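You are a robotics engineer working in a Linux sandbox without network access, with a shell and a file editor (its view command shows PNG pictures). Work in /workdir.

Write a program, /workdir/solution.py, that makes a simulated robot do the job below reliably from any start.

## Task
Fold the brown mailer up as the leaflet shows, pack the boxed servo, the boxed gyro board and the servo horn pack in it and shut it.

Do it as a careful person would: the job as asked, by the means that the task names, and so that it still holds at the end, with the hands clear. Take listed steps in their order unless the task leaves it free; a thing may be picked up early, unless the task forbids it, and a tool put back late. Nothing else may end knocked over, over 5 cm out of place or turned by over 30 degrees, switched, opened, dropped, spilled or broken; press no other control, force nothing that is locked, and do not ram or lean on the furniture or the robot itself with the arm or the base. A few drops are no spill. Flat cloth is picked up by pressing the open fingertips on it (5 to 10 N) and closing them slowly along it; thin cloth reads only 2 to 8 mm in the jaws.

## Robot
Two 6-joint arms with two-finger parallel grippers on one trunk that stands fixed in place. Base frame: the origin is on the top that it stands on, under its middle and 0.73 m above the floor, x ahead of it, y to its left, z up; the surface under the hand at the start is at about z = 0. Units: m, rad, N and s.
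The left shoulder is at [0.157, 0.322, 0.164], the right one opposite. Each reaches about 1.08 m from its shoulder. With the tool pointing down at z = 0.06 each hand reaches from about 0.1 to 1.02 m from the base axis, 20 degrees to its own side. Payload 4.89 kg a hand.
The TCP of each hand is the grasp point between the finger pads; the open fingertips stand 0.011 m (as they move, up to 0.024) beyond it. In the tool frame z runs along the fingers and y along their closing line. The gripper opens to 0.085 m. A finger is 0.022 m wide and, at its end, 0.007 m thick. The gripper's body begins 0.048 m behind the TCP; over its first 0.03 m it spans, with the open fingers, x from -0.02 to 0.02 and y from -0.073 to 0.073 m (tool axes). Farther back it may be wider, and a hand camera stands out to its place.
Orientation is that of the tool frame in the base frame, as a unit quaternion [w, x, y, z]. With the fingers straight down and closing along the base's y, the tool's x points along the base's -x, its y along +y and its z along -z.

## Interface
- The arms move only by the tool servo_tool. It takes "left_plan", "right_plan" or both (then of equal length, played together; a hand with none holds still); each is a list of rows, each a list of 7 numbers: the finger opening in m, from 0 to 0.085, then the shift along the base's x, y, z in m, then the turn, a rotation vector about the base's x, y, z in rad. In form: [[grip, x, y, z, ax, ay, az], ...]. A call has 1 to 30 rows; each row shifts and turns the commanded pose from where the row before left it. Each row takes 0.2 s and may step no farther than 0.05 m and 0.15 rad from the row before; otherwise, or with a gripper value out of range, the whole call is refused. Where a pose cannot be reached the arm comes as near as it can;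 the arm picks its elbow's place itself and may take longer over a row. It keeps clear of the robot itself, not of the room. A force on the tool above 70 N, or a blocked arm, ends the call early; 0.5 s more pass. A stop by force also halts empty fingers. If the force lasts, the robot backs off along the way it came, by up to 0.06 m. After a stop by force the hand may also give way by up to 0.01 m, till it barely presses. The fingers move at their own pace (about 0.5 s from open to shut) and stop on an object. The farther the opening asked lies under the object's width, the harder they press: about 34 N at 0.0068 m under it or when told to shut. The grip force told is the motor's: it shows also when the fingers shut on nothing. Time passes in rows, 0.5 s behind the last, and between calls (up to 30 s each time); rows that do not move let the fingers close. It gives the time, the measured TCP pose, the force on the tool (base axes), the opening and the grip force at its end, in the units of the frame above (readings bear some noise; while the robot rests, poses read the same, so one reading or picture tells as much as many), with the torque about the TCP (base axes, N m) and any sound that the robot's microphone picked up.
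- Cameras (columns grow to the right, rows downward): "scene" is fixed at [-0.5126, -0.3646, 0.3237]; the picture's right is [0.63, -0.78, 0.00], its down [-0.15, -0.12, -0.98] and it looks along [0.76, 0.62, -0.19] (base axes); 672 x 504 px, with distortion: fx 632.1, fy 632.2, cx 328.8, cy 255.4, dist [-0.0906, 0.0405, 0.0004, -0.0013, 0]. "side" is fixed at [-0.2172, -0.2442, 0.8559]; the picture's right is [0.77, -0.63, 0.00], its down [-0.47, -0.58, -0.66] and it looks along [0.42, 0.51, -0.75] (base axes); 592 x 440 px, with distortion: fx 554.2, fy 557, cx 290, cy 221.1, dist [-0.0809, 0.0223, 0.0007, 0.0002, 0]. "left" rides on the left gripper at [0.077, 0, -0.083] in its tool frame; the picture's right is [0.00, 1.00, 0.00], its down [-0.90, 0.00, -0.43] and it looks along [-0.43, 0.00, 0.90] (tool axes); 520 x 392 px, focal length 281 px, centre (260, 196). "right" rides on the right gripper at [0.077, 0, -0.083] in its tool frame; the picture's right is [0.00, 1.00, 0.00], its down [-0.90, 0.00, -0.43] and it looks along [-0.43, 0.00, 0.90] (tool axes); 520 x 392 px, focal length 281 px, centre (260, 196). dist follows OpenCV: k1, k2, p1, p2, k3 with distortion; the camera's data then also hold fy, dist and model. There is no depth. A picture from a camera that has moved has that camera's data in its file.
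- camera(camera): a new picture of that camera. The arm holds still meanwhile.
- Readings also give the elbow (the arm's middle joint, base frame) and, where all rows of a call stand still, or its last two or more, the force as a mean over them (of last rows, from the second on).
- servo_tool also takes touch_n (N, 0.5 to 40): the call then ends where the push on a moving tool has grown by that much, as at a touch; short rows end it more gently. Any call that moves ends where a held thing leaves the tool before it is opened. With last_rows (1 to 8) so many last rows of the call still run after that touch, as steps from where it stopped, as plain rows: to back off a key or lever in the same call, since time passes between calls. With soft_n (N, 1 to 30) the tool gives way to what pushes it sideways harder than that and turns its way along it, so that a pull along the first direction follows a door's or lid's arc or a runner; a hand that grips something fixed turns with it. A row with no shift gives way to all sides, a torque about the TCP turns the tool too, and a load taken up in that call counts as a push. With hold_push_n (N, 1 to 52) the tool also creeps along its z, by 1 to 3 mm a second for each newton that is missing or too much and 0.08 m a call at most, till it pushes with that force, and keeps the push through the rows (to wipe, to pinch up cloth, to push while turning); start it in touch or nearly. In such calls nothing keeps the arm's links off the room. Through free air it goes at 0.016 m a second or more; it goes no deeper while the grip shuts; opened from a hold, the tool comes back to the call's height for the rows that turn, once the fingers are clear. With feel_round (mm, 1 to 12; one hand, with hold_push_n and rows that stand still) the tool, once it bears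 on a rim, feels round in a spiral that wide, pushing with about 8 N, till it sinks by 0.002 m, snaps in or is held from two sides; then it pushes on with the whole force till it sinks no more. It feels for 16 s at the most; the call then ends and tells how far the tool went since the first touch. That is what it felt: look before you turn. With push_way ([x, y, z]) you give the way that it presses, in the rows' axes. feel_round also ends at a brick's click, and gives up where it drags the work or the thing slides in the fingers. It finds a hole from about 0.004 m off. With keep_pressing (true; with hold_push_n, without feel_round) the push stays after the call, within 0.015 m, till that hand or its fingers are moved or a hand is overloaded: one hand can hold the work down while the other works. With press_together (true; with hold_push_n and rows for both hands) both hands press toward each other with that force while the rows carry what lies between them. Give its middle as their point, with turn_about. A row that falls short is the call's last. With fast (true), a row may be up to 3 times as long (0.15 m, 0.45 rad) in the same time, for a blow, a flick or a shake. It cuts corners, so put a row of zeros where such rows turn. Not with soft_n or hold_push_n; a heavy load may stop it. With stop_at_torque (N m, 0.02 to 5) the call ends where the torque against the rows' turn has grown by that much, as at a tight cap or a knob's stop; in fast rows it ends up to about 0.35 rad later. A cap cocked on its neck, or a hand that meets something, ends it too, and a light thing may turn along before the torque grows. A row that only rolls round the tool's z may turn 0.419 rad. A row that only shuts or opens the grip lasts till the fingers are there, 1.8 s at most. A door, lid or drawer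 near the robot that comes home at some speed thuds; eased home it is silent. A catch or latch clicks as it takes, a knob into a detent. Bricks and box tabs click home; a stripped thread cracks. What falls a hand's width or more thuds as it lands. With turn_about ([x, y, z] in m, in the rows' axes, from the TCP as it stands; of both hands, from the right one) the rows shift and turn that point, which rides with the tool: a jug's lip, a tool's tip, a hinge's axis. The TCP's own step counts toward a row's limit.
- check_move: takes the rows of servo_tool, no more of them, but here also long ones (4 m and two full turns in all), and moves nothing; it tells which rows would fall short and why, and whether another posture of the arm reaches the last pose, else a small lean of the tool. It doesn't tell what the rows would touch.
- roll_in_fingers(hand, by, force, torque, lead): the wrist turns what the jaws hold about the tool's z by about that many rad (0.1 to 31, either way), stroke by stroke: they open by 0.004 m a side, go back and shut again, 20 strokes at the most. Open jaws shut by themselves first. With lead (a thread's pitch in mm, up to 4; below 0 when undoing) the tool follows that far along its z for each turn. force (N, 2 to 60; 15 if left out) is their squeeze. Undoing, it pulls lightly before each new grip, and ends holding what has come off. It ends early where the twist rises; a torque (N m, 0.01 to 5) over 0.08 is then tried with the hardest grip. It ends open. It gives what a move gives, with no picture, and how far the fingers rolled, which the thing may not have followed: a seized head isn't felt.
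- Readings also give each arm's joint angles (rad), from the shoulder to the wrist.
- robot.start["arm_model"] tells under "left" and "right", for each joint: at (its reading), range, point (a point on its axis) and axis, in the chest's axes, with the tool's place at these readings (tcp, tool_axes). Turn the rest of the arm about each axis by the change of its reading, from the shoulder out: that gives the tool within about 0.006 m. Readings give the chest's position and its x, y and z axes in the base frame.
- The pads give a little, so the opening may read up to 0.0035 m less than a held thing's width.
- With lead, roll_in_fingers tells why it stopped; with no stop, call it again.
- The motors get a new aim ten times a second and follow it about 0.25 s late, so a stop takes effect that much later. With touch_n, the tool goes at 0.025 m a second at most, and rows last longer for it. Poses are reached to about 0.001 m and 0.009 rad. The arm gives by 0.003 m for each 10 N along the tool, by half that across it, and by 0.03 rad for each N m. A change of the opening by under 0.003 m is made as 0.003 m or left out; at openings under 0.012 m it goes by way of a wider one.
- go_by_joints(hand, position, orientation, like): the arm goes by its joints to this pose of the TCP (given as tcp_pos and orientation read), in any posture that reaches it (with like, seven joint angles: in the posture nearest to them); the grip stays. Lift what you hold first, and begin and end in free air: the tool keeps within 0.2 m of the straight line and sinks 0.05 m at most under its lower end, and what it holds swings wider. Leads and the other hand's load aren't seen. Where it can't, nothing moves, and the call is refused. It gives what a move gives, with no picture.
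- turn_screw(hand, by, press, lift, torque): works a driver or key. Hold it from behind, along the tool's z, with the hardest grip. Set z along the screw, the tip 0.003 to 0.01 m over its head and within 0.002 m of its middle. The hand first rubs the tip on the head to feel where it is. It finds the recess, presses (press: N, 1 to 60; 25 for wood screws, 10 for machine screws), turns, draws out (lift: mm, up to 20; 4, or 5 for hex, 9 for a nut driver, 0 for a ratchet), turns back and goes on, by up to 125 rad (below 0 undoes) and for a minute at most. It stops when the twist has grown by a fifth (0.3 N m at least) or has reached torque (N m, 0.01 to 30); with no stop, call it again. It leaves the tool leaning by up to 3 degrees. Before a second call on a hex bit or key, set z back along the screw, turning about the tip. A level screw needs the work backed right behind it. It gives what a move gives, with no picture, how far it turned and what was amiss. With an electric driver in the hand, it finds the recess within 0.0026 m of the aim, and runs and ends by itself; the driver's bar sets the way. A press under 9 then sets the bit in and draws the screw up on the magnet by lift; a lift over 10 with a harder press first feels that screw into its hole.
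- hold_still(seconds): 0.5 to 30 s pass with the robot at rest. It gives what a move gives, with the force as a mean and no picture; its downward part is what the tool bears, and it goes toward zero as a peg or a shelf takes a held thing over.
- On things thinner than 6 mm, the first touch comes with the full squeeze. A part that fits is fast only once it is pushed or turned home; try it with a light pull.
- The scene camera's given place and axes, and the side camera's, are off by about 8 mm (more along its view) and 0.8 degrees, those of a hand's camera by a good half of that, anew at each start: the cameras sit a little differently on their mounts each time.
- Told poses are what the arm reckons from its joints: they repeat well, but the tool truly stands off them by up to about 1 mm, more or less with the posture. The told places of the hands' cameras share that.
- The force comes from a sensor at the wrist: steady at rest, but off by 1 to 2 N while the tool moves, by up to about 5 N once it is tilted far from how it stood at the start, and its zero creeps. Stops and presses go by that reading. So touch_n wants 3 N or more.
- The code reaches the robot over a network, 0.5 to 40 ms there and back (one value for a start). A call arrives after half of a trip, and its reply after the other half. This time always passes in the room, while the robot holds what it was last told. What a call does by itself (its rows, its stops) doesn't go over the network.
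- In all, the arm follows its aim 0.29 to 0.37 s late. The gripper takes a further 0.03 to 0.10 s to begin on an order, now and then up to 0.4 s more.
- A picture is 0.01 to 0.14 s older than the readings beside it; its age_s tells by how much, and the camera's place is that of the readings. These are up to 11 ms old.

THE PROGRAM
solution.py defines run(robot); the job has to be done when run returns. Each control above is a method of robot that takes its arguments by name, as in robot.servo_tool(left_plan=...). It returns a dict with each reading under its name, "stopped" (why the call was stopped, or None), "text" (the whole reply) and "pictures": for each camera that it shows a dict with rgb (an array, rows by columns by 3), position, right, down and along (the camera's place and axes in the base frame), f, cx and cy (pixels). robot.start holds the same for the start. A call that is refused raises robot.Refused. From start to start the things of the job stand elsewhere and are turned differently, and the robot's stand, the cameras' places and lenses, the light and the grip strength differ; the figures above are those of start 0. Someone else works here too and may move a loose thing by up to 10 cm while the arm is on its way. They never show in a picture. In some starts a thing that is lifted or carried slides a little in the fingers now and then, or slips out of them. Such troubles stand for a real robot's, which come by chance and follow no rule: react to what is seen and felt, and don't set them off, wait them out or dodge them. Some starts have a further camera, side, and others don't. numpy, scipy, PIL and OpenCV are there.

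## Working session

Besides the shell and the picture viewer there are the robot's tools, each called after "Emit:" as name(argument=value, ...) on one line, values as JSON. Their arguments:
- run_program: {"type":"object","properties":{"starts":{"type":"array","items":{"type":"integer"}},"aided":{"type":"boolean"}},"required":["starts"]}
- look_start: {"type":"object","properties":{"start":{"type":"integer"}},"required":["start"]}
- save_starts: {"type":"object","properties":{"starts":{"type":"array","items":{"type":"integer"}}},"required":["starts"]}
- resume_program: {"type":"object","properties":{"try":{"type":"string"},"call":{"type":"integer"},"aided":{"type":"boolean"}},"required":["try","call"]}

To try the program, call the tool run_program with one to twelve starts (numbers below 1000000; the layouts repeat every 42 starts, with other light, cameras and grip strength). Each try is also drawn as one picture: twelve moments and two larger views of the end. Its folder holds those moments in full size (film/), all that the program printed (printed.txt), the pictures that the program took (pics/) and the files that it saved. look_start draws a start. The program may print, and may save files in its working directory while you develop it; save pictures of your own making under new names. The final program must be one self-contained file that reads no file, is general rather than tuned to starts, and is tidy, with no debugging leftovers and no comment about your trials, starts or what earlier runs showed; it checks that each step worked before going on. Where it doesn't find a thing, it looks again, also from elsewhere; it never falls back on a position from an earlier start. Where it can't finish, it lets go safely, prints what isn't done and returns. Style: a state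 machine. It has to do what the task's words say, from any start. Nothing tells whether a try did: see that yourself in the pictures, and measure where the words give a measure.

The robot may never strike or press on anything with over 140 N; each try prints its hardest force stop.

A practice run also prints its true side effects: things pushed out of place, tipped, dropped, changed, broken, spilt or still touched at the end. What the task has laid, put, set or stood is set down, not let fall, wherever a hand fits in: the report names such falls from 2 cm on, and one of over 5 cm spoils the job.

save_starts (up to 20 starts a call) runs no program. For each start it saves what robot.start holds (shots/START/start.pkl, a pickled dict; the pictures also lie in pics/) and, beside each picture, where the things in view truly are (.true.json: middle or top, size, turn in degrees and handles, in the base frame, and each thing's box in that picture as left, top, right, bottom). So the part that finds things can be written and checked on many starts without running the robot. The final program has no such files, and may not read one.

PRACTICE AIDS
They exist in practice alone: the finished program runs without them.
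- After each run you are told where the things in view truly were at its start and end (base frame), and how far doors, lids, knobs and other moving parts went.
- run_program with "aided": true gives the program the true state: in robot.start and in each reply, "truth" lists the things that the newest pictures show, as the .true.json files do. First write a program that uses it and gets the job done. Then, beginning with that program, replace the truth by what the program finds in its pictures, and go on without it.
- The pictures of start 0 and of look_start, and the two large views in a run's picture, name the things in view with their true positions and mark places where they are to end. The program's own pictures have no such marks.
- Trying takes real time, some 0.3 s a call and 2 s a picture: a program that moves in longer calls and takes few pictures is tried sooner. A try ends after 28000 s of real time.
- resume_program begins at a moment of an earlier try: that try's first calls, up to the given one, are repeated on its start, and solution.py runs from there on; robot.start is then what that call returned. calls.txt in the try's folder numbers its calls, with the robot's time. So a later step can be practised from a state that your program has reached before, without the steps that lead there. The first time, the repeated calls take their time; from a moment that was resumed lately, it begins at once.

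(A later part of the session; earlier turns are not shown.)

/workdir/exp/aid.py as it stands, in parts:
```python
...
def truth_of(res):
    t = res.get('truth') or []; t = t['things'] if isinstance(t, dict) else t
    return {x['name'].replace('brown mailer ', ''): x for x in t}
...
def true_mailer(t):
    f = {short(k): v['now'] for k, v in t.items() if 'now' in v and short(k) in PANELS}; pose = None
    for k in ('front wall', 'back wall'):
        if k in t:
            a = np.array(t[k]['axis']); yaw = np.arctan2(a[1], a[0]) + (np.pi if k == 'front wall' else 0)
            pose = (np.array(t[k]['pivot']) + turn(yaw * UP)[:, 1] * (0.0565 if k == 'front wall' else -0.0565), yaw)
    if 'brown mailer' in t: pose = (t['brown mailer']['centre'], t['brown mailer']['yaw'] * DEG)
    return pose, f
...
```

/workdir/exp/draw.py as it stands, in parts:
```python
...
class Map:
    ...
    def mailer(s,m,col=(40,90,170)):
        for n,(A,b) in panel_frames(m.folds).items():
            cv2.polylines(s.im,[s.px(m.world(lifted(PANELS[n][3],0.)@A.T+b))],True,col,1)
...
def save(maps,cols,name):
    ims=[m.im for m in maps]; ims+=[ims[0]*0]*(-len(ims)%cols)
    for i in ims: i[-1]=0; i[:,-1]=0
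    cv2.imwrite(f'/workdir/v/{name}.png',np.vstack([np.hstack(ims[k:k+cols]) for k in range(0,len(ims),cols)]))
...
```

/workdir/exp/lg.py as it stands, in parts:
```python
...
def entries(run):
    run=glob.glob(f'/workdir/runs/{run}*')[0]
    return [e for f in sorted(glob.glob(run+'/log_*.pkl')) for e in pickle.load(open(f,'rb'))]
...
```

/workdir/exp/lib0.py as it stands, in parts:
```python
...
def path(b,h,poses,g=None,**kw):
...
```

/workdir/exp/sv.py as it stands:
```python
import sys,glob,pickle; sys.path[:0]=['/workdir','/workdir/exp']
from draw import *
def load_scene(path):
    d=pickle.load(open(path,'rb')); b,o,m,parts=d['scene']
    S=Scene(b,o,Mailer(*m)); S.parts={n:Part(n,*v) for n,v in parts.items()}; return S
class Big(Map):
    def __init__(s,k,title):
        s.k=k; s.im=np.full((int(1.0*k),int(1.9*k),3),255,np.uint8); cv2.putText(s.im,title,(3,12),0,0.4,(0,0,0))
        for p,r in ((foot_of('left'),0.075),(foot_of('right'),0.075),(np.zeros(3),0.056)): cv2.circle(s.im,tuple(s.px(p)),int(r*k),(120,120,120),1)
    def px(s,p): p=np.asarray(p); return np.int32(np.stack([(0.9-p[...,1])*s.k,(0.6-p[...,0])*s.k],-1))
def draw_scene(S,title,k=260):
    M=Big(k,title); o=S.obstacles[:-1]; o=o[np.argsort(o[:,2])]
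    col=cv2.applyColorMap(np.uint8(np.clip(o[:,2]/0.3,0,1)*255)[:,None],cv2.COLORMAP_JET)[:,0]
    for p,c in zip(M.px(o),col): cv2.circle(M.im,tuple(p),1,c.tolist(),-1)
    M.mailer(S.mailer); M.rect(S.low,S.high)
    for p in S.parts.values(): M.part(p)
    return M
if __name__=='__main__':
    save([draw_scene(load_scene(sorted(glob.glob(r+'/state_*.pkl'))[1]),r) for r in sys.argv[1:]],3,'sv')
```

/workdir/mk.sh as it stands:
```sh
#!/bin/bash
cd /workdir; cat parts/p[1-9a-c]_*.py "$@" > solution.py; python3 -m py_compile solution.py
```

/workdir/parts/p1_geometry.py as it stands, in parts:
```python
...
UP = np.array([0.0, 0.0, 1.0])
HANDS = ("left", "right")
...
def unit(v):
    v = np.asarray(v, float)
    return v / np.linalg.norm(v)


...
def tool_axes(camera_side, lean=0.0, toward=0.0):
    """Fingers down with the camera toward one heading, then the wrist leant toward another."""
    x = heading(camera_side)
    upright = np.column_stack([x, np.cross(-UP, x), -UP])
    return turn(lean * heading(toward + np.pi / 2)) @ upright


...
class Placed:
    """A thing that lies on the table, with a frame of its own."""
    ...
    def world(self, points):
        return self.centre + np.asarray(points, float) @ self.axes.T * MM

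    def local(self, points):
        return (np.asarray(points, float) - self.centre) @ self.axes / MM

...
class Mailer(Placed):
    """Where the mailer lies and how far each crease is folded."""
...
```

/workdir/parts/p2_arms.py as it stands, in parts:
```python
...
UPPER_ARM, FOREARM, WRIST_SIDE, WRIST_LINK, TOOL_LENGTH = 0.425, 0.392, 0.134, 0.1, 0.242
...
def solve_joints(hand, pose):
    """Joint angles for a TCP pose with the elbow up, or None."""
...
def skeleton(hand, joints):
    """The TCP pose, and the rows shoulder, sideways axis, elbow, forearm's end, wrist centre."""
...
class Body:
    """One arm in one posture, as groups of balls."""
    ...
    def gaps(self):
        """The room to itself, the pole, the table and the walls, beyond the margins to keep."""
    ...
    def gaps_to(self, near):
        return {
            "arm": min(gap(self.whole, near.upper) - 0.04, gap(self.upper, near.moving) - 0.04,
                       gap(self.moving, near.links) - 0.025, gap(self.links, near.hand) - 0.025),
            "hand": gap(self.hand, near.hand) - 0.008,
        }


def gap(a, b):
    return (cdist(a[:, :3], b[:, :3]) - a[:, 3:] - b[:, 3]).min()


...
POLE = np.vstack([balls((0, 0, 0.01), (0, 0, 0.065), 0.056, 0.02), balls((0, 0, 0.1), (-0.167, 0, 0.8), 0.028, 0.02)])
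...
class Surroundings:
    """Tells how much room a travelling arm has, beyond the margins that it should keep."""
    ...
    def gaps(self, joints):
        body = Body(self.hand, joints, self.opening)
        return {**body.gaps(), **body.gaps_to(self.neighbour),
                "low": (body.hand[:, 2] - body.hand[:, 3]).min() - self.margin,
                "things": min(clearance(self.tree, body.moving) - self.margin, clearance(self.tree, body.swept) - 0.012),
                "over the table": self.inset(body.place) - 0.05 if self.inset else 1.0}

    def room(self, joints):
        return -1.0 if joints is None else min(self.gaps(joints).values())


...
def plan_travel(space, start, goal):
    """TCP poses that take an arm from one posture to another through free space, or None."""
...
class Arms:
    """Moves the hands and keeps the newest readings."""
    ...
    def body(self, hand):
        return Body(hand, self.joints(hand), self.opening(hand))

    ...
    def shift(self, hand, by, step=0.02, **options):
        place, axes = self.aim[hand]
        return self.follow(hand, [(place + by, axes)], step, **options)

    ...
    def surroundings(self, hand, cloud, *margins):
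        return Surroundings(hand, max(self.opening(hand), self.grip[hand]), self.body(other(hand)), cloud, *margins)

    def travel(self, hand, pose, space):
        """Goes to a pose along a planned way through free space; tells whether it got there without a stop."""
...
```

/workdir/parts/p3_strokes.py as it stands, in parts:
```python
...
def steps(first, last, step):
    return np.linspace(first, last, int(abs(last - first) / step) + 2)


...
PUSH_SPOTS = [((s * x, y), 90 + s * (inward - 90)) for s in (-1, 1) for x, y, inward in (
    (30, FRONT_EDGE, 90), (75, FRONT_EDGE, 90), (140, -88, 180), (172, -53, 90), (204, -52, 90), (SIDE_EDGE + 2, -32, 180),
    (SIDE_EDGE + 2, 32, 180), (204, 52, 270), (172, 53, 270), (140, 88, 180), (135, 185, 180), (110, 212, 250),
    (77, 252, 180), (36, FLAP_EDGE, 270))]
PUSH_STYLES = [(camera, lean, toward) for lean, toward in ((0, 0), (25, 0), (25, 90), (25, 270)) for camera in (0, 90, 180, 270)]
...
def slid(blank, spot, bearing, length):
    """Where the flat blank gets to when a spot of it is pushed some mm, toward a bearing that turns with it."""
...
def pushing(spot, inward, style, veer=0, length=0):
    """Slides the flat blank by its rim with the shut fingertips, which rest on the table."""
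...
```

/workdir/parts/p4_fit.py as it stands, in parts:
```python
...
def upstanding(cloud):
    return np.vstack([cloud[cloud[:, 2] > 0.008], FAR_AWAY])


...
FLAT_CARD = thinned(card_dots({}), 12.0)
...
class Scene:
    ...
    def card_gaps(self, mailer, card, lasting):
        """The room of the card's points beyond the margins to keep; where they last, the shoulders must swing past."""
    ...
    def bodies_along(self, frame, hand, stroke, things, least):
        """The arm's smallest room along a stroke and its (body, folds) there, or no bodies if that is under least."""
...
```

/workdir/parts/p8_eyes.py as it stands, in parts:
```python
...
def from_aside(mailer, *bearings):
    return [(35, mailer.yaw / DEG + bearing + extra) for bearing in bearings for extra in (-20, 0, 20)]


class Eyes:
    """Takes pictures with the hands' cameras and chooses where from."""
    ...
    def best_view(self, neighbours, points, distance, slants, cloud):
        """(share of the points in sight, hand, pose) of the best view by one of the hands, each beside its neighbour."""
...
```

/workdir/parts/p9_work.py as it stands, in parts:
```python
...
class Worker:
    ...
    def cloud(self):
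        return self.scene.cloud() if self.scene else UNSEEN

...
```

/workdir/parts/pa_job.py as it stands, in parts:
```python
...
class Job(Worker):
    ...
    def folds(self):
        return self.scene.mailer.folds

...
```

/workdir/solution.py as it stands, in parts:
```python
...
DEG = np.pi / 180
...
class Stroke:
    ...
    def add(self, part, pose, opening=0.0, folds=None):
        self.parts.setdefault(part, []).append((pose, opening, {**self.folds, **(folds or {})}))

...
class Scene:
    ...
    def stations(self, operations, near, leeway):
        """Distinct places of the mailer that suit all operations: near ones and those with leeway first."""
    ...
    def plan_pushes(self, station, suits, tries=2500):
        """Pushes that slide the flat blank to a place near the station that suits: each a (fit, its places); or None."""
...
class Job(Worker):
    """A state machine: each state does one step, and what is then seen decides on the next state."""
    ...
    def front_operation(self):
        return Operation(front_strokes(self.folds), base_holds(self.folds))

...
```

```bash
cd /workdir; cat > /tmp/e1.py <<'E'
def dev_run(robot):
    arms=Arms(robot); rng=np.random.default_rng(0)
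    def truth():
        r=robot.camera(camera='scene'); t=truth_of(r); pose,f=true_mailer(t); return Mailer(*pose,f),t
    def nearest(m,b):
        s=b.links; c=upstanding(m.cloud()); d=cdist(s[:,:3],c)-s[:,3:]; i,j=np.unravel_index(d.argmin(),d.shape); return d.min(),i,c[j]
    hand='right'; arms.shift(hand,0.06*UP); out=[]
    for want in ([18,19,20],[18,19,20],[22],[23],[24],[25,26],[25,26],[27,28],[29],[30,31,32],[17],[16]):
        m,t=truth(); found=None
        for k in range(4000):
            pose=(m.world([rng.uniform(-260,260),rng.uniform(-150,300),rng.uniform(70,150)]),tool_axes(rng.uniform(0,6.28),rng.uniform(0,0.6),rng.uniform(0,6.28)))
            j=solve_joints(hand,pose)
            if j is None: continue
            b=Body(hand,j,0.04); g,i,c=nearest(m,b)
            if not 0.034<g<0.05 or i not in want: continue
            low=(pose[0]-0.05*UP,pose[1]); j2=solve_joints(hand,low)
            if j2 is None: continue
            b2=Body(hand,j2,0.04); g2,i2,c2=nearest(m,b2); space=arms.surroundings(hand,m.cloud(),0.03)
            if g2>0.003 or abs(i2-i)>1 or gap(b2.hand,np.column_stack([upstanding(m.cloud()),np.zeros(len(upstanding(m.cloud())))]))<0.03 or space.room(j)<0.003: continue
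            if min(*b2.gaps().values(),*b2.gaps_to(arms.body('left')).values())<0.01 or b2.hand[:,2].min()<0.03: continue
            found=pose; break
        if found is None: print('none for',want); continue
        try: arms.travel(hand,found,space)
        except Trouble as e: print(e); continue
        m,t=truth(); f0=m.folds
        for k in range(30):
            b=arms.body(hand); g,i,c=nearest(m,b); m2,t2=truth()
            if abs(m2.folds['back']-f0['back'])+abs(m2.folds['lid']-f0['lid'])>0.7 or t2['brown mailer'].get('tilt',0)>0 or g<-0.01: break
            arms.shift(hand,-0.002*UP)
        bones=skeleton(hand,b.joints)[1]; end=bones[3]; fo=unit(bones[3]-bones[2]); ln=unit(bones[4]-end-WRIST_SIDE*bones[1])
        print(want,'k',k,'gap',round(g*1000),'ball',i,'card from end: fore,aside,across',np.round([(c-end)@fo*1000,(c-end)@bones[1]*1000,(c-end)@np.cross(fo,bones[1])*1000]),'link,perp',np.round([(c-end)@ln*1000,(c-end)@np.cross(ln,bones[1])*1000]),'back',m2.folds['back'],m2.folds['lid'])
        out.append((b.joints,m.centre,m.yaw,m.folds)); arms.shift(hand,0.06*UP)
    pickle.dump(out,open('probes.pkl','wb'))
def run(robot): dev_run(robot)
E
./mk.sh exp/aid.py /tmp/e1.py
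```

```text
(no output)
```

Emit:
resume_program(try="060_start65", call=171, aided=true)

```text
start 65: the program ran to its end; ended at 714 s after 181 calls; force stops 0; side effects: none; picture: runs/062_start65/film.png
truly, at the start (base frame, m): brown mailer middle [0.271, -0.088, 0.002], turned 123.0 degrees; boxed servo middle [0.241, -0.355, 0.01], turned -131.0 degrees; brown mailer inside top [0.267, -0.09, 0.003], turned 123.0 degrees; boxed gyro board middle [0.056, 0.094, 0.009], turned 40.0 degrees; servo horn pack middle [0.261, 0.208, 0.009], turned -30.0 degrees; brown mailer front wall middle [0.344, -0.04, 0.002], turned to 0.0 degrees (shut 90.0, open 0.0); brown mailer left front ear middle [0.406, -0.137, 0.002], turned to -0.0 degrees (shut 90.0, open 0.0); brown mailer right front ear middle [0.28, 0.055, 0.002], turned to -0.0 degrees (shut 90.0, open 0.0); brown mailer left inner wall middle [0.377, -0.251, 0.002], turned to 0.0 degrees (shut 90.0, open 0.0); brown mailer left wall top middle [0.358, -0.222, 0.002], turned to 0.0 degrees (shut 90.0, open 0.0); brown mailer left outer wall middle [0.339, -0.193, 0.002], turned to -0.0 degrees (shut 90.0, open 0.0); brown mailer right outer wall middle [0.202, 0.016, 0.002], turned to -0.0 degrees (shut 90.0, open 0.0); brown mailer left back ear middle [0.261, -0.232, 0.002], turned to 0.0 degrees (shut 90.0, open 0.0); brown mailer right wall top middle [0.183, 0.045, 0.002], turned to 0.0 degrees (shut 90.0, open 0.0)
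truly, at the end (base frame, m): brown mailer middle [0.241, 0.001, 0.002], turned -166.0 degrees; boxed servo middle [0.398, -0.444, 0.01], turned -133.0 degrees; brown mailer inside top [0.242, -0.003, 0.003], turned -166.0 degrees; boxed gyro board middle [0.239, 0.56, 0.009], turned 24.0 degrees; servo horn pack middle [0.261, 0.208, 0.009], turned -30.0 degrees; brown mailer left front ear middle [0.337, 0.09, 0.031], turned to -10.8 degrees (shut 90.0, open 0.0); brown mailer left inner wall middle [0.43, 0.047, 0.003], turned to 0.0 degrees (shut 90.0, open 0.0); brown mailer left wall top middle [0.396, 0.039, 0.002], turned to 0.2 degrees (shut 90.0, open 0.0); brown mailer left lid wing middle [0.361, -0.046, 0.118], turned to 0.1 degrees (shut 90.0, open 0.0); brown mailer left outer wall middle [0.363, 0.03, 0.002], turned to 0.5 degrees (shut 90.0, open 0.0); brown mailer left back ear middle [0.368, -0.036, 0.031], turned to -11.3 degrees (shut 90.0, open 0.0); brown mailer front wall middle [0.227, 0.058, 0.033], turned to 85.1 degrees (shut 90.0, open 0.0); brown mailer lid middle [0.259, -0.072, 0.118], turned to 1.1 degrees (shut 90.0, open 0.0); brown mailer tuck flap middle [0.261, -0.082, 0.2], turned to 1.6 degrees (shut 90.0, open 0.0); brown mailer back wall middle [0.256, -0.059, 0.033], turned to 80.9 degrees (shut 90.0, open 0.0); brown mailer right lid wing middle [0.157, -0.097, 0.119], turned to 0.1 degrees (shut 90.0, open 0.0)
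truly, parts that move: brown mailer front wall turns from 90 (shut) to 0 (open) degrees: 0 at the start, 0 to 85.5 on the way, 85.1 at the end; brown mailer left front ear turns from 90 (shut) to 0 (open) degrees: -0 at the start, -10.8 to -0 on the way, -10.8 at the end; brown mailer right front ear turns from 90 (shut) to 0 (open) degrees: -0 at the start, -10.8 to -0 on the way, -10.8 at the end; brown mailer left inner wall turns from 90 (shut) to 0 (open) degrees: 0 at the start, 0 to 0 on the way, 0 at the end; brown mailer left wall top turns from 90 (shut) to 0 (open) degrees: 0 at the start, 0 to 0.2 on the way, 0.2 at the end; brown mailer left outer wall turns from 90 (shut) to 0 (open) degrees: -0 at the start, -0 to 0.5 on the way, 0.5 at the end; brown mailer right outer wall turns from 90 (shut) to 0 (open) degrees: -0 at the start, -0 to 0.6 on the way, 0.3 at the end; brown mailer left back ear turns from 90 (shut) to 0 (open) degrees: 0 at the start, -11.3 to 0 on the way, -11.3 at the end
[18, 19, 20] k 13 gap 21 ball 18 card from end: fore,aside,across [ 50.   0. -35.] link,perp [-19. -58.] back 75.8 10.1
none for [18, 19, 20]
[22] k 22 gap 7 ball 22 card from end: fore,aside,across [ 37.  61. -30.] link,perp [ -9. -47.] back 84.8 1.3
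[23] k 26 gap -4 ball 23 card from end: fore,aside,across [ 21.  79. -30.] link,perp [-15. -33.] back 78.0 8.9
none for [24]
none for [25, 26]
[25, 26] k 15 gap 16 ball 25 card from end: fore,aside,across [ 19. 131. -53.] link,perp [-40. -40.] back 81.2 1.5
none for [27, 28]
none for [29]
none for [30, 31, 32]
none for [17]
none for [16]
```

```bash
cd /workdir; export OMP_NUM_THREADS=1; grep -n -B3 "did not get" runs/060*/out.txt | cut -c1-170 | grep -v "^--" | head -40; sed -n '176,186p' runs/060_start73/calls.txt; cat > /tmp/c73.py <<'E'
import sys; sys.path[:0]=['/workdir','/workdir/exp']
from lg import *
for run,a,b in (('060_start73',176,196),):
  for e in entries(run):
    if a<=e['n']<=b: print(e['n'],e['hand'],e['tag'],e['joints'])
E
python3 /tmp/c73.py; sed -n 1,41p parts/p5_pictures.py
```

```text
runs/060_start47/out.txt-9-== #55 t=155 cpu=126 19:09:30 seek servo horn pack
runs/060_start47/out.txt-10-== #72 t=201 cpu=131 19:10:17 place_blank
runs/060_start47/out.txt-11-    parked board (0.360,0.200,91.6) #83
runs/060_start47/out.txt:12:  the left hand did not get to its place
runs/060_start68/out.txt-83-== #426 t=1288 cpu=204 19:32:28 right_back right
runs/060_start68/out.txt-84-    fit l0 hold 0 room 5 #426
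runs/060_start68/out.txt-85-    look 0.90/639 (0.360,-0.122,135.1) RO=41
runs/060_start68/out.txt:86:  the left hand did not get to its place
runs/060_start73/out.txt-23-== #141 t=450 cpu=157 19:15:12 raise_back
runs/060_start73/out.txt-24-    fit l0 hold 5 room 11 #147
runs/060_start73/out.txt-25-    look 0.94/708 (0.278,-0.284,347.0) err 1.0,-0.3,-0.3  back=70(70)
runs/060_start73/out.txt:26:  the left hand did not get to its place
runs/060_start73/out.txt-29-== #168 t=535 cpu=174 19:17:19 press_back
runs/060_start73/out.txt-30-    fit l0 hold 5 room 12 #173
runs/060_start73/out.txt-31-    look 0.85/635 (0.279,-0.284,347.0) err 1.1,-0.0,-0.0  back=86(87) RBE=-10(-18)
runs/060_start73/out.txt:32:  the left hand did not get to its place
runs/060_start73/out.txt-35-== #194 t=620 cpu=187 19:19:08 press_back
runs/060_start73/out.txt-36-    fit l0 hold 5 room 12 #199
runs/060_start73/out.txt-37-    look 0.84/609 (0.280,-0.284,347.0) err 1.4,-0.8,0.2  back=89(87)
runs/060_start73/out.txt:38:  the left hand did not get to its place
runs/060_start73/out.txt-41-== #219 t=699 cpu=201 19:20:53 press_back
runs/060_start73/out.txt-42-    fit l0 hold 5 room 12 #224
runs/060_start73/out.txt-43-    look 0.89/635 (0.281,-0.284,347.0) err 1.3,-0.9,0.5  back=90(87)
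runs/060_start73/out.txt:44:  the left hand did not get to its place
176 572.4 s servo_tool
177 577.7 s servo_tool
178 584.2 s hold_still
179 586.5 s servo_tool
180 588.0 s servo_tool
181 594.1 s servo_tool
182 594.2 s camera
183 596.1 s servo_tool
184 597.1 s servo_tool
185 598.1 s servo_tool
186 599.6 s servo_tool
182 left look {'left': array([0.845, 0.291, 1.096, 1.497, 1.225, 1.534]), 'right': array([0.059, 0.293, 2.112, 1.955, 1.855, 2.615])}
189 left look {'left': array([0.845, 0.291, 1.098, 1.496, 1.223, 1.532]), 'right': array([-0.101, -0.3  ,  1.25 ,  0.948,  1.571,  0.003])}
191 left look {'left': array([0.51 , 0.347, 1.251, 1.374, 0.813, 1.939]), 'right': array([-0.101, -0.3  ,  1.25 ,  0.948,  1.571,  0.003])}
194 right look {'left': array([-0.101, -0.3  ,  1.25 ,  0.951,  1.571, -0.002]), 'right': array([-0.182, -0.007,  1.41 ,  0.885,  1.536, -1.712])}


# ---------------------------------------------------------------- pictures

SIGHT_LINE = unit([-0.24, 0, 0.97])
FIELD_OF_VIEW = np.array([0.88, 0.66])
CARD_WARMTH, CARD_GREEN, GREEN_WEIGHT = 0.48, 0.05, 6.0
MOUNT_SPREAD = np.array([0.003, 0.003, 0.004, 0.006, 0.006, 0.006])


def camera_pose(pose):
    return pose[0] + pose[1] @ CAMERA_PLACE, pose[1] @ CAMERA_AXES


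def unblocked(eye, points, shapes):
    """Which points can be seen from the eye past all the balls."""
    centres = (shapes[:, :3] - eye).astype(np.float32)
    apart = np.linalg.norm(centres, axis=1) > shapes[:, 3] + 0.025
    centres, radii = centres[apart], shapes[apart, 3] + 0.003
    far = np.linalg.norm(points - eye, axis=1, keepdims=True).astype(np.float32)
    toward = ((points - eye) / far).astype(np.float32) @ centres.T
    along = np.clip(toward, 0, far)
    return np.all(along * (along - 2 * toward) > (radii ** 2 - (centres ** 2).sum(1)).astype(np.float32), axis=1)


def in_view(camera, points, shapes):
    seen = (points - camera[0]) @ camera[1]
    return np.all(np.abs(seen[:, :2]) < FIELD_OF_VIEW * seen[:, 2:], axis=1) & unblocked(camera[0], points, shapes)


def view_poses(target, distance, slants):
    """TCP poses that aim the hand's camera at a target, from each (tilt, bearing) in degrees."""
    for tilt, bearing in slants:
        back = np.cos(tilt * DEG) * UP + np.sin(tilt * DEG) * heading(bearing * DEG)
        for side in range(0, 360, 20):
            upright = tool_axes(side * DEG)
            axis = np.cross(upright @ SIGHT_LINE, -back)
            axes = turn(axis / np.sinc(np.arcsin(np.linalg.norm(axis)) / np.pi)) @ upright
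            yield target + distance * back - axes @ CAMERA_PLACE, axes
```

```bash
cd /workdir; export OMP_NUM_THREADS=1; cat > /tmp/c73.py <<'E'
import sys; sys.path[:0]=['/workdir','/workdir/exp']
from lg import *
from sv import load_scene
import types
for run,n,st in (('060_start73',182,'state_0185.pkl'),):
    e=[e for e in entries(run) if e['n']==n][0]; S=load_scene(f'/workdir/runs/{run}/{st}')
    A=types.SimpleNamespace(opening=lambda h:e['opening'][h],joints=lambda h:e['joints'][h])
    ey=Eyes(A); nb=Body('right',e['joints']['right'],0)
    share,hand,pose=ey.best_view({'left':nb},S.mailer.cloud()[::8],0.42,from_aside(S.mailer,45,135),S.cloud())
    j=solve_joints(hand,pose); sp=Surroundings(hand,0,nb,S.cloud()); print(share,j,{k:round(v*1000) for k,v in sp.gaps(j).items()})
    b=Body(hand,j,0)
    for x in ('upper','fore','wrist','hand'):
        print(x,[(y,round(gap(getattr(b,x),getattr(nb,y))*1000)) for y in ('upper','fore','wrist','hand')],'pole',round(gap(getattr(b,x),POLE)*1000))
    print([ (round(min(sp.gaps(solve_joints(hand,p)).values())*1000)) for p in plan_travel(sp,e['joints'][hand],j)])
E
python3 /tmp/c73.py; sed -n '1,14p' runs/060_start47/out.txt | cut -c1-200;  sed -n '83,90p' runs/060_start47/calls.txt
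```

```text
0.9518716577540107 [ 0.9734  0.0077  1.5304  1.884   1.4411 -0.3953] {'joints': 161, 'outreach': 379, 'itself': 101, 'pole': 207, 'table': 481, 'room': 108, 'arm': 36, 'hand': 315, 'low': 365, 'things': 980, 'over the table': 1000}
upper [('upper', 484), ('fore', 539), ('wrist', 684), ('hand', 708)] pole 236
fore [('upper', 287), ('fore', 274), ('wrist', 422), ('hand', 548)] pole 255
wrist [('upper', 98), ('fore', 86), ('wrist', 291), ('hand', 429)] pole 215
hand [('upper', 76), ('fore', 69), ('wrist', 198), ('hand', 323)] pole 248
[3, 3, 8, 19, 33, 27, 23, 22, 22, 26, 35, 36, 36]
== #0 t=0 cpu=0 18:57:01 search
    survey (0.306,-0.417,89.0) err 0.4,-0.5,-0.1  
    table [-0.05 -0.87  0.42  0.67] obstacles 5913 [-0.34 -0.77  0.   -0.05  0.66  0.27] {' pack': (1, 1), 'board': (1, 1), 'servo': (2, 0)}
== #39 t=76 cpu=30 19:00:48 place_blank
    #46 t=127.1 ['stopped in row 6 (left hand): the held thing left the tool; the commanded pose is now the measured one']
  the servo horn pack has slipped out
== #46 t=127 cpu=121 19:08:53 recover
    look 0.93/708 (0.306,-0.417,89.0) err 0.4,-0.6,-0.2  
== #55 t=155 cpu=126 19:09:30 seek servo horn pack
== #72 t=201 cpu=131 19:10:17 place_blank
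    parked board (0.360,0.200,91.6) #83
  the left hand did not get to its place
== #89 t=253 cpu=139 19:11:21 recover
    look 0.92/692 (0.306,-0.417,89.0) err 0.6,-0.6,-0.2  
83 228.5 s servo_tool
84 236.8 s servo_tool
85 240.6 s servo_tool
86 249.7 s servo_tool
87 250.6 s servo_tool
88 251.6 s servo_tool
89 252.7 s servo_tool
90 259.9 s servo_tool
```

```bash
cd /workdir; export OMP_NUM_THREADS=1; cut -c1-200 runs/060_start45/out.txt | head -40; echo; cut -c1-200 runs/060_start83/out.txt | head -50; echo; sed -n '26,42p' runs/060_start68/out.txt | cut -c1-220
```

```text
== #0 t=0 cpu=0 18:56:37 search
    survey (0.068,0.200,273.0) err 0.3,1.1,0.1  
    table [-0.05 -0.92  0.66  0.58] obstacles 6734 [-0.12 -0.38  0.    0.69  0.43  0.27] {' pack': (1, 2), 'board': (1, 1), 'servo': (1, 0)}
== #40 t=77 cpu=28 18:59:53 place_blank
  the blank cannot be pushed to a place with room for the arms
== #40 t=77 cpu=323 19:15:12 recover
    look 0.93/717 (0.068,0.200,273.0) err -0.6,1.5,0.1  
== #47 t=126 cpu=326 19:15:45 place_blank
  the blank cannot be pushed to a place with room for the arms
== #47 t=126 cpu=589 19:24:00 recover
    look 0.91/695 (0.068,0.200,273.0) err -0.3,1.6,0.1  
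== #54 t=173 cpu=592 19:24:30 place_blank
  the blank cannot be pushed to a place with room for the arms
== #54 t=173 cpu=763 19:28:29 recover
    look 0.92/695 (0.068,0.200,273.0) err -0.2,1.7,0.1  
== #60 t=215 cpu=766 19:29:07 place_blank
  the blank cannot be pushed to a place with room for the arms
== #60 t=215 cpu=978 19:32:55 recover
    look 0.93/721 (0.068,0.200,273.0) err -0.2,1.7,0.0  
== #67 t=264 cpu=981 19:33:29 The mailer is not finished: the step 'place_blank' does not work. Packed so far: nothing.
calls 69 t 272.7 cpu 981

== #0 t=0 cpu=0 18:57:01 search
    survey (0.081,0.166,275.0) err -0.8,-0.9,-0.1  
    table [-0.05 -0.92  0.66  0.53] obstacles 5784 [-0.12 -0.07  0.    0.63  0.41  0.27] {' pack': (2, 0), 'board': (2, 3), 'servo': (1, 1)}
== #40 t=77 cpu=27 19:00:25 place_blank
    #47 t=124.8 ['stopped in row 7 (right hand): the held thing left the tool; the commanded pose is now the measured one']
  the boxed gyro board has slipped out
== #47 t=125 cpu=77 19:05:25 recover
    look 0.94/690 (0.081,0.166,275.0) err -0.7,0.0,-0.1  
== #54 t=146 cpu=81 19:05:57 seek boxed gyro board
== #56 t=154 cpu=82 19:06:05 place_blank
    parked servo (0.480,-0.400,262.6) #68
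    parked board (0.360,-0.640,61.8) #81
    push left [ 88. 252.] -> [-32. 264.]
    predicted (0.077,0.180,298.1) station (0.200,0.040,45.0)
    look 0.94/214 (0.073,0.187,296.0) err -0.5,-0.2,0.3  
== #91 t=272 cpu=107 19:09:23 place_blank
    push left [172. -53.] -> [200.  63.]
    predicted (0.116,0.185,321.2) station (0.200,0.040,45.0)
    look 0.88/221 (0.113,0.214,315.0) err 0.6,-0.0,0.5  
== #100 t=308 cpu=122 19:10:47 place_blank
    push left [172. -64.] -> [204.  53.]
    predicted (0.156,0.226,340.4) station (0.200,0.040,45.0)
    look 0.93/193 (0.151,0.244,335.0) err -0.7,1.1,0.4  
== #109 t=350 cpu=159 19:12:52 place_blank
    push right [-140.  -88.] -> [ -80. -124.]
    predicted (0.179,0.228,350.0) station (0.200,0.040,45.0)
    look 0.85/221 (0.189,0.236,345.0) err 1.2,-0.2,0.4  
== #120 t=405 cpu=180 19:14:03 place_blank
    push right [112. 219.] -> [ 16. 146.]
    predicted (0.115,0.163,356.0) station (0.200,0.040,45.0)
    look 0.91/240 (0.130,0.178,355.0) err -0.5,1.0,0.1  
== #135 t=467 cpu=192 19:15:28 place_blank
    push right [-172.   64.] -> [-169.   -6.]
  there is no free way for the right hand
== #137 t=487 cpu=201 19:15:59 recover
    look 0.91/618 (0.130,0.178,355.0) err -0.0,0.6,0.2  
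== #145 t=514 cpu=206 19:16:32 place_blank
    push right [-172.   64.] -> [-169.   -6.]
  there is no free way for the right hand
== #147 t=534 cpu=216 19:17:20 recover
    look 0.92/618 (0.130,0.178,355.0) err 0.0,0.6,0.2  
== #155 t=560 cpu=220 19:17:47 place_blank
    push right [-172.   64.] -> [-169.   -6.]
  there is no free way for the right hand
== #157 t=578 cpu=229 19:18:11 recover
    look 0.91/619 (0.130,0.178,355.0) err 0.1,0.7,0.2  
== #165 t=605 cpu=233 19:18:40 place_blank
    push right [-172.   64.] -> [-169.   -6.]
  there is no free way for the right hand
== #167 t=623 cpu=242 19:19:14 recover

    look 0.95/244 (0.188,0.056,241.0) err 0.0,-1.6,0.5  
== #124 t=337 cpu=84 19:07:56 place_blank
    push right [-235.  -32.] -> [-127.   21.]
    predicted (0.166,-0.057,237.6) station (0.280,-0.120,210.0)
    look 0.96/229 (0.161,-0.054,243.0) err -0.9,0.6,0.1  
== #134 t=365 cpu=87 19:08:32 place_blank
    push left [ -75. -126.] -> [-116.  -12.]
    #142 PRESS  at 70 N
    #142 t=386.5 ['stopped in row 13 (left hand): the force on the tool passed its limit at 70 N (the readings are from after the']
  the left hand was stopped
== #142 t=386 cpu=88 19:08:56 recover
    look 0.95/739 (0.157,-0.057,245.0) err -0.4,-0.2,-0.5  
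== #149 t=405 cpu=91 19:09:25 place_blank
    push right [ -75. -118.] -> [-113.   -5.]
    predicted (0.228,-0.090,223.3) station (0.280,-0.120,210.0)
    look 0.97/238 (0.227,-0.104,230.0) err -1.6,-0.7,-0.3  
== #160 t=439 cpu=93 19:10:02 place_blank
```

```bash
cd /workdir; export OMP_NUM_THREADS=1; cat > /tmp/c.py <<'E'
import sys; sys.path[:0]=['/workdir','/workdir/exp']
from sv import *
save([draw_scene(load_scene(f'/workdir/runs/060_start{s}/state_{n:04d}.pkl'),str(s),400) for s,n in ((45,47),(83,145),(68,134))],2,'sv')
E
python3 /tmp/c.py; ls v/sv*; python3 - <<'E'
import cv2,numpy as np
a=cv2.imread('/workdir/runs/060_start45/film/00_0s.png'); print(a.shape)
E
```

```text
v/sv.png
(400, 640, 3)
```

View /workdir/v/sv.jpg

```text
The path /workdir/v/sv.jpg does not exist. Please provide a valid path.
```

View /workdir/v/sv.png

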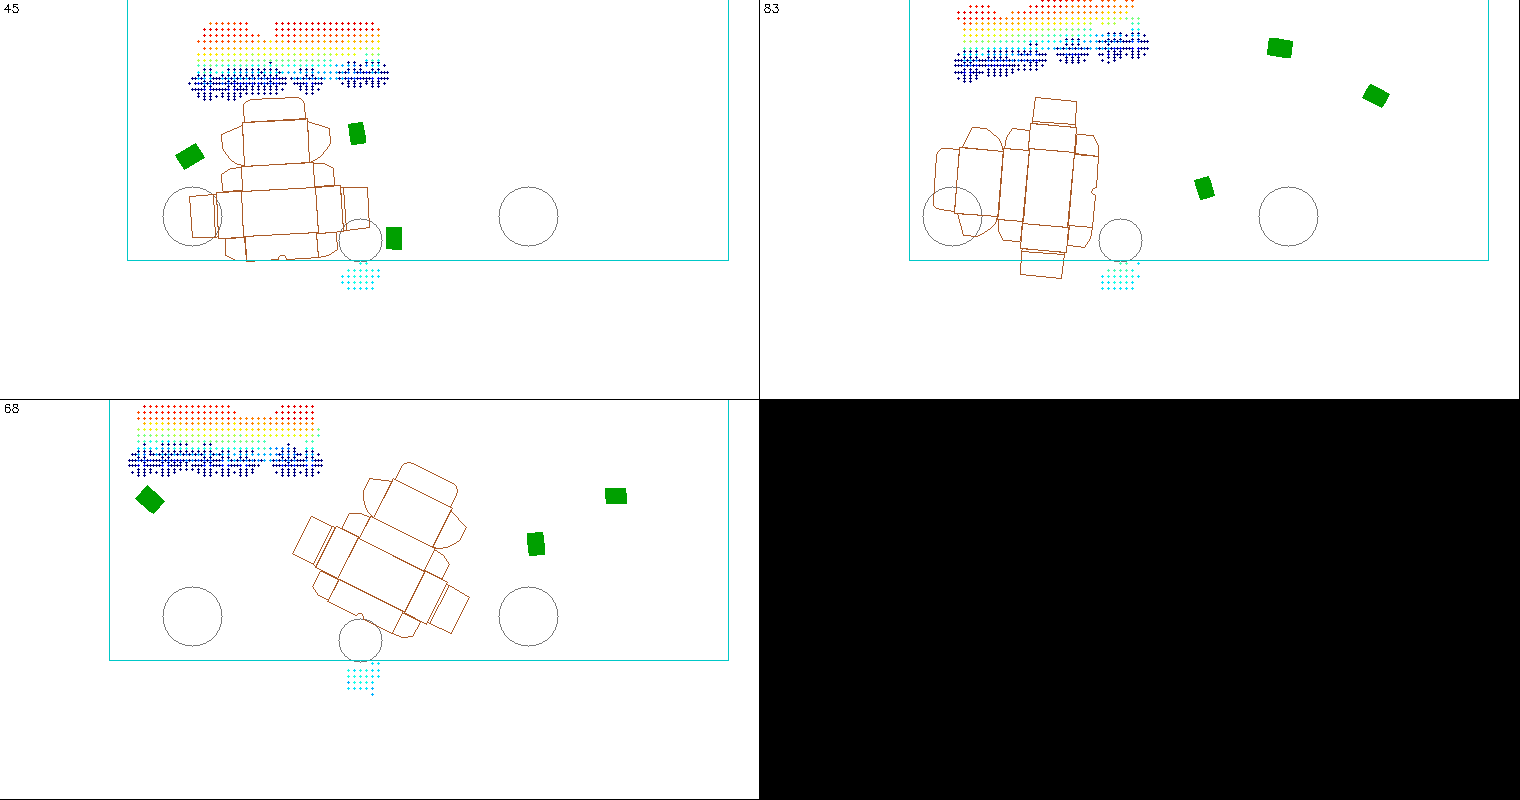

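```bash
cd /workdir; export OMP_NUM_THREADS=1; ./mk.sh; cat exp/pg2.py | head -30; cat > /tmp/c.py <<'E'
import sys; sys.path[:0]=['/workdir','/workdir/exp']
from sv import *
S=load_scene('/workdir/runs/060_start45/state_0047.pkl'); m=S.mailer
print({k:round(v*1000) for k,v in S.card_gaps(m,FLAT_CARD,FLAT_CARD).items()})
for spot,inw in PUSH_SPOTS:
    ok=[(h[0],k) for k,st in enumerate(PUSH_STYLES) for h in HANDS if S.bodies_along(m,h,pushing(spot,inw,st),S.things,0.002)[1]]
    print(spot,inw,np.round(m.world([*spot,0])[:2],2),len(ok),ok[:6])
E
python3 /tmp/c.py; python3 -c "
from common import *
t=truth(3)
print([ (k,v.get('centre'),v.get('size'),v.get('yaw')) for k,v in (t.items() if isinstance(t,dict) else [(x['name'],x) for x in t]) if 'leaflet' in k or 'card' in k or 'instr' in k])"; sed -n '/^def obstacle_cloud/,/^def /p' parts/p6_room.py
```

```text
import sys; sys.path[:0]=['/workdir','/workdir/exp']
from pl import *
def why(S,part,hand,stroke):
    things=cKDTree(upstanding(S.cloud(without=part.name))); G={}
    for pose,op,f in stroke.samples:
        q=solve_joints(hand,part.place(pose))
        if q is None: return {'ik':-1}
        b=Body(hand,q,op); g={**b.gaps(),'th_upper':clearance(things,b.upper[5:])-0.012,'th_links':clearance(things,b.links)-0.012,'th_hand':clearance(things,b.hand)-0.012,'inset':S.inset(low_balls(b.hand,0.008)),'rest':S.best_rest(other(hand),[b])[0]}
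        for k,v in g.items(): G[k]=min(G.get(k,9),v)
    return G
if __name__=='__main__':
  for i,n in ((3,'boxed gyro board'),(4,'boxed gyro board'),(5,'servo horn pack')):
    S=scene_of(i); p=S.parts[n]; R=[]
    for h in HANDS:
      for lean in (0,12,22,33,45,55,65):
        for cam in (0,90,180,270):
          for back in ((0,180) if lean else (0,)):
            G=why(S,p,h,grasp_stroke(n,cam,lean,cam+back)); R.append((min(G.values()),h,lean,cam,back,{k:round(v*1000) for k,v in G.items() if v<0.005}))
    print(i); R.sort(key=lambda r:-r[0])
    for r in R[:7]: print('  ',r[1:])
{'base on the table': 58, 'card to things': -7, 'card to pole': 15198, 'card to feet': 12296, 'card to shoulders': 15162}
(-30, -118.5) 90 [-0.05  0.22] 13 [('r', 0), ('r', 2), ('r', 3), ('r', 4), ('r', 5), ('r', 6)]
(-75, -118.5) 90 [-0.05  0.27] 9 [('r', 0), ('r', 2), ('r', 3), ('r', 4), ('r', 5), ('r', 6)]
(-140, -88) 0 [-0.03  0.34] 13 [('r', 0), ('r', 1), ('r', 3), ('r', 4), ('r', 5), ('r', 7)]
(-172, -53) 90 [0.01 0.37] 5 [('r', 5), ('r', 7), ('r', 12), ('r', 14), ('r', 15)]
(-204, -52) 90 [0.01 0.4 ] 3 [('r', 12), ('r', 14), ('r', 15)]
(-224.0, -32) 0 [0.03 0.42] 0 []
(-224.0, 32) 0 [0.09 0.43] 6 [('r', 4), ('r', 5), ('r', 6), ('r', 7), ('r', 9), ('r', 11)]
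(-204, 52) -90 [0.11 0.41] 4 [('r', 8), ('r', 9), ('r', 10), ('r', 11)]
(-172, 53) -90 [0.11 0.38] 8 [('r', 0), ('r', 1), ('r', 2), ('r', 3), ('r', 8), ('r', 9)]
(-140, 88) 0 [0.15 0.35] 12 [('r', 0), ('r', 1), ('r', 2), ('r', 3), ('r', 4), ('r', 5)]
(-135, 185) 0 [0.25 0.35] 18 [('r', 0), ('r', 1), ('r', 2), ('r', 3), ('r', 4), ('r', 5)]
(-110, 212) -70 [0.28 0.32] 18 [('r', 0), ('r', 1), ('r', 2), ('r', 3), ('r', 4), ('r', 5)]
(-77, 252) 0 [0.32 0.29] 16 [('l', 0), ('r', 0), ('l', 2), ('r', 2), ('l', 3), ('r', 3)]
(-36, 285.0) -90 [0.35 0.25] 0 []
(30, -118.5) 90 [-0.05  0.16] 10 [('l', 0), ('l', 1), ('l', 2), ('r', 4), ('r', 5), ('r', 6)]
(75, -118.5) 90 [-0.04  0.12] 7 [('l', 0), ('l', 1), ('l', 2), ('l', 5), ('r', 8), ('r', 10)]
(140, -88) 180 [-0.01  0.06] 0 []
(172, -53) 90 [0.03 0.03] 0 []
(204, -52) 90 [ 0.03 -0.01] 0 []
(224.0, -32) 180 [ 0.05 -0.02] 0 []
(224.0, 32) 180 [ 0.11 -0.02] 16 [('l', 0), ('r', 0), ('l', 2), ('r', 2), ('l', 3), ('r', 3)]
(204, 52) 270 [ 0.13 -0.  ] 24 [('l', 0), ('r', 0), ('l', 1), ('r', 1), ('l', 2), ('r', 2)]
(172, 53) 270 [0.13 0.03] 20 [('l', 0), ('r', 0), ('l', 1), ('r', 1), ('l', 2), ('r', 2)]
(140, 88) 180 [0.16 0.07] 23 [('l', 0), ('r', 0), ('l', 1), ('r', 1), ('l', 2), ('r', 2)]
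(135, 185) 180 [0.26 0.08] 30 [('l', 0), ('r', 0), ('l', 1), ('r', 1), ('l', 2), ('r', 2)]
(110, 212) 250 [0.29 0.1 ] 29 [('l', 0), ('r', 0), ('l', 1), ('r', 1), ('l', 2), ('r', 2)]
(77, 252) 180 [0.33 0.14] 20 [('l', 0), ('r', 0), ('l', 1), ('r', 1), ('l', 2), ('r', 2)]
(36, 285.0) 270 [0.36 0.18] 8 [('l', 4), ('r', 4), ('l', 5), ('r', 5), ('l', 6), ('r', 6)]
[('mailer leaflet', [0.472, 0.178, 0.133], [0.42, 0.193, 0.265], -88.0)]
def obstacle_cloud(points):
    """Thins the points out, drops strays, and carries each down to the table; low ones get a skirt."""
    cells, counts = np.unique(np.round(points / 0.015), axis=0, return_counts=True)
    cells = cells[counts >= 8] * 0.015
    if len(cells):
        tree = cKDTree(cells)
        cells = cells[np.logical_and(*(tree.query_ball_point(cells, reach, return_length=True) >= least for reach, least in ((0.04, 8), (0.1, 36))))]
    columns = [cells * [1, 1, share] for share in np.linspace(0, 1, 14)]
    skirts = [cells[cells[:, 2] < 0.05] * [1, 1, 0] + 0.022 * heading(angle) for angle in np.arange(8) * np.pi / 4]
    return thinned(np.vstack(columns + skirts + [FAR_AWAY]), 0.0075)


# ---------------------------------------------------------------- finding the parts

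BEARINGS = np.array([heading(angle)[:2] for angle in np.arange(24) * np.pi / 12])
INSIDE = lifted(list(itertools.product(range(-81, 82, 3), range(-51, 52, 3))), 20.0)


def part_colour(picture, name):
```

```bash
cd /workdir; export OMP_NUM_THREADS=1; cat > /tmp/c.py <<'E'
import sys,time; sys.path[:0]=['/workdir','/workdir/exp']
from sv import *
import solution as sol
S=load_scene('/workdir/runs/060_start45/state_0047.pkl'); m=S.mailer
J=Job.__new__(Job); J.scene=S; t=time.process_time()
def ps(m): return f'({m.centre[0]:.3f},{m.centre[1]:.3f},{m.yaw/DEG%360:.0f})'
st=list(itertools.islice(filter(J.blank_suits,S.stations([J.front_operation()],S.mailer,0.04)),4)); print([ps(s) for s in st],[ps(s) for s in J.back_stations],time.process_time()-t)
fa=S.fit_arms; n=[0]
def spy(blank,op,*a,**k):
    r=fa(blank,op,*a,**k); n[0]+=1
    if r and 'push' in op.strokes[0].parts and ps(blank) not in seen: seen.add(ps(blank)); print('  from',ps(blank),n[0],round(time.process_time()-t))
    return r
S.fit_arms=spy; seen=set()
p=S.plan_pushes(st[0],J.blank_suits); print(p and [ps(pl[-1]) for f,pl in p],time.process_time()-t)
E
python3 /tmp/c.py 2>&1 | tail -50
```

```text
['(0.200,-0.200,195)', '(0.160,0.080,45)', '(0.280,-0.240,195)', '(0.280,-0.240,165)'] ['(0.200,-0.200,255)', '(0.160,-0.120,240)', '(0.200,-0.240,285)'] 31.570796365
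  from (0.069,0.201,273) 1 32
  from (0.055,0.174,260) 36 33
  from (0.064,0.189,268) 56 33
  from (0.049,0.184,270) 77 34
  from (0.066,0.196,267) 171 35
  from (0.062,0.191,260) 189 35
  from (0.048,0.188,277) 288 38
  from (0.056,0.195,279) 560 45
  from (0.045,0.202,270) 633 47
  from (0.064,0.220,268) 861 50
  from (0.039,0.186,286) 931 51
  from (0.053,0.161,268) 1205 54
  from (0.051,0.191,255) 1224 55
None 55.483285355
```

```bash
cd /workdir; export OMP_NUM_THREADS=1; cat > /tmp/c.py <<'E'
import sys,time; sys.path[:0]=['/workdir','/workdir/exp']
from sv import *
S=load_scene('/workdir/runs/060_start45/state_0047.pkl')
def ps(m): return f'({m.centre[0]:.3f},{m.centre[1]:.3f},{m.yaw/DEG%360:.0f})'
for blank in (S.mailer,Mailer((0.049,0.184),270*DEG)):
  for spot,inward in PUSH_SPOTS[5:13]:
    for veer in (0,-20,20):
      for length in (30,120):
        places=[slid(blank,spot,inward+veer,w) for w in steps(0,length,25)[1:]]
        g={}
        for p in places:
            for k,v in S.card_gaps(p,FLAT_CARD,FLAT_CARD).items(): g[k]=min(g.get(k,9),v)
        if length==120 and inward==0: print(spot,inward,veer,length,ps(places[-1]),{k[:9]:round(v*1000) for k,v in g.items() if v<0.02})
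E
python3 /tmp/c.py 2>&1 | tail -50
```

```text
(-224.0, -32) 0 0 120 (0.088,0.119,292) {'card to t': -15}
(-224.0, -32) 0 -20 120 (0.069,0.145,295) {'card to t': -7}
(-224.0, -32) 0 20 120 (0.112,0.093,269) {'card to t': -17}
(-224.0, 32) 0 0 120 (0.080,0.080,277) {'card to t': -15}
(-224.0, 32) 0 -20 120 (0.065,0.122,293) {'card to t': -4}
(-224.0, 32) 0 20 120 (0.088,0.142,254) {'card to t': -17}
(-140, 88) 0 0 120 (0.061,0.116,256) {'card to t': -17}
(-140, 88) 0 -20 120 (0.036,0.085,274) {'card to t': -17}
(-140, 88) 0 20 120 (0.085,0.148,249) {'card to t': -16}
(-135, 185) 0 0 120 (0.065,0.173,249) {'card to t': -13}
(-135, 185) 0 -20 120 (0.041,0.158,251) {'base on t': 8, 'card to t': -16}
(-135, 185) 0 20 120 (0.079,0.182,248) {'card to t': -15}
(-77, 252) 0 0 120 (0.067,0.187,250) {'card to t': -16}
(-77, 252) 0 -20 120 (0.055,0.185,250) {'card to t': -14}
(-77, 252) 0 20 120 (0.077,0.189,250) {'card to t': -17}
(-224.0, -32) 0 0 120 (0.063,0.101,289) {'card to t': -7}
(-224.0, -32) 0 -20 120 (0.045,0.128,292) {'base on t': 8, 'card to t': -2}
(-224.0, -32) 0 20 120 (0.086,0.074,266) {'card to t': -15}
(-224.0, 32) 0 0 120 (0.053,0.063,273) {'card to t': -15}
(-224.0, 32) 0 -20 120 (0.040,0.106,290) {'base on t': 5, 'card to t': -9}
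(-224.0, 32) 0 20 120 (0.065,0.124,251) {'card to t': -14}
(-140, 88) 0 0 120 (0.036,0.099,253) {'base on t': 5, 'card to t': -16}
(-140, 88) 0 -20 120 (0.009,0.070,271) {'base on t': 1, 'card to t': -17}
(-140, 88) 0 20 120 (0.062,0.131,246) {'card to t': -14}
(-135, 185) 0 0 120 (0.043,0.156,246) {'base on t': 4, 'card to t': -16}
(-135, 185) 0 -20 120 (0.018,0.143,248) {'base on t': -19, 'card to t': -17}
(-135, 185) 0 20 120 (0.058,0.164,245) {'base on t': 17, 'card to t': -15}
(-77, 252) 0 0 120 (0.046,0.171,247) {'base on t': 8, 'card to t': -16}
(-77, 252) 0 -20 120 (0.033,0.169,247) {'base on t': -5, 'card to t': -18}
(-77, 252) 0 20 120 (0.056,0.172,247) {'base on t': 18, 'card to t': -17}
```

```bash
cd /workdir; export OMP_NUM_THREADS=1; cat > /tmp/c.py <<'E'
import sys,time; sys.path[:0]=['/workdir','/workdir/exp']
from sv import *
from common import truth
for d in sorted(glob.glob('/workdir/runs/060*')+glob.glob('/workdir/runs/057*')):
    s=int(d.split('start')[1]); fs=sorted(glob.glob(d+'/state_*.pkl'))
    try: S=load_scene(fs[1])
    except Exception: continue
    t=truth(s%42); t=t if isinstance(t,dict) else {x['name']:x for x in t}
    if 'mailer leaflet' not in t: print(s,'no truth'); continue
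    L=t['mailer leaflet']; P=Placed(L['centre'],L['yaw']*DEG); o=S.obstacles[:-1]; o=o[o[:,2]>0.005]; q=P.local(o); q=q[(abs(q[:,0])<260)&(abs(q[:,1])<200)]
    print(s,L['size'],'x',np.round([q[:,0].min(),q[:,0].max()]),'front',[int(q[abs(q[:,0]-x)<25][:,1].min(initial=999)+96) for x in range(-185,200,46)])
E
python3 /tmp/c.py 2>&1 | tail -50
```

```text
1 no truth
12 [0.42, 0.193, 0.265] x [-232.  228.] front [13, 0, 11, 12, 28, 10, 20, 13, 8]
17 [0.42, 0.193, 0.265] x [-228.  222.] front [17, 5, 17, 8, 34, 13, 19, 16, 21]
23 no truth
26 [0.42, 0.193, 0.265] x [-222.  230.] front [17, 4, 6, 7, 9, 11, 27, 14, 15]
33 no truth
38 [0.42, 0.193, 0.265] x [-228.  228.] front [5, 3, 12, 14, 36, 13, 17, 10, 10]
5 no truth
43 no truth
45 [0.42, 0.193, 0.265] x [-230.  225.] front [5, 3, 16, 15, 28, 12, 24, 23, 21]
46 no truth
47 no truth
53 no truth
65 no truth
68 [0.42, 0.193, 0.265] x [-223.  229.] front [2, 4, 20, 8, 9, 11, 27, 14, 15]
72 [0.42, 0.193, 0.265] x [-227.  223.] front [7, 0, 18, 13, 34, 12, 19, 12, 5]
73 no truth
75 no truth
80 [0.42, 0.193, 0.265] x [-231.  228.] front [5, 0, 10, 14, 36, 13, 20, 10, 10]
83 [0.42, 0.193, 0.265] x [-225.  224.] front [3, 7, 17, 13, 36, 15, 25, 6, 14]
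```

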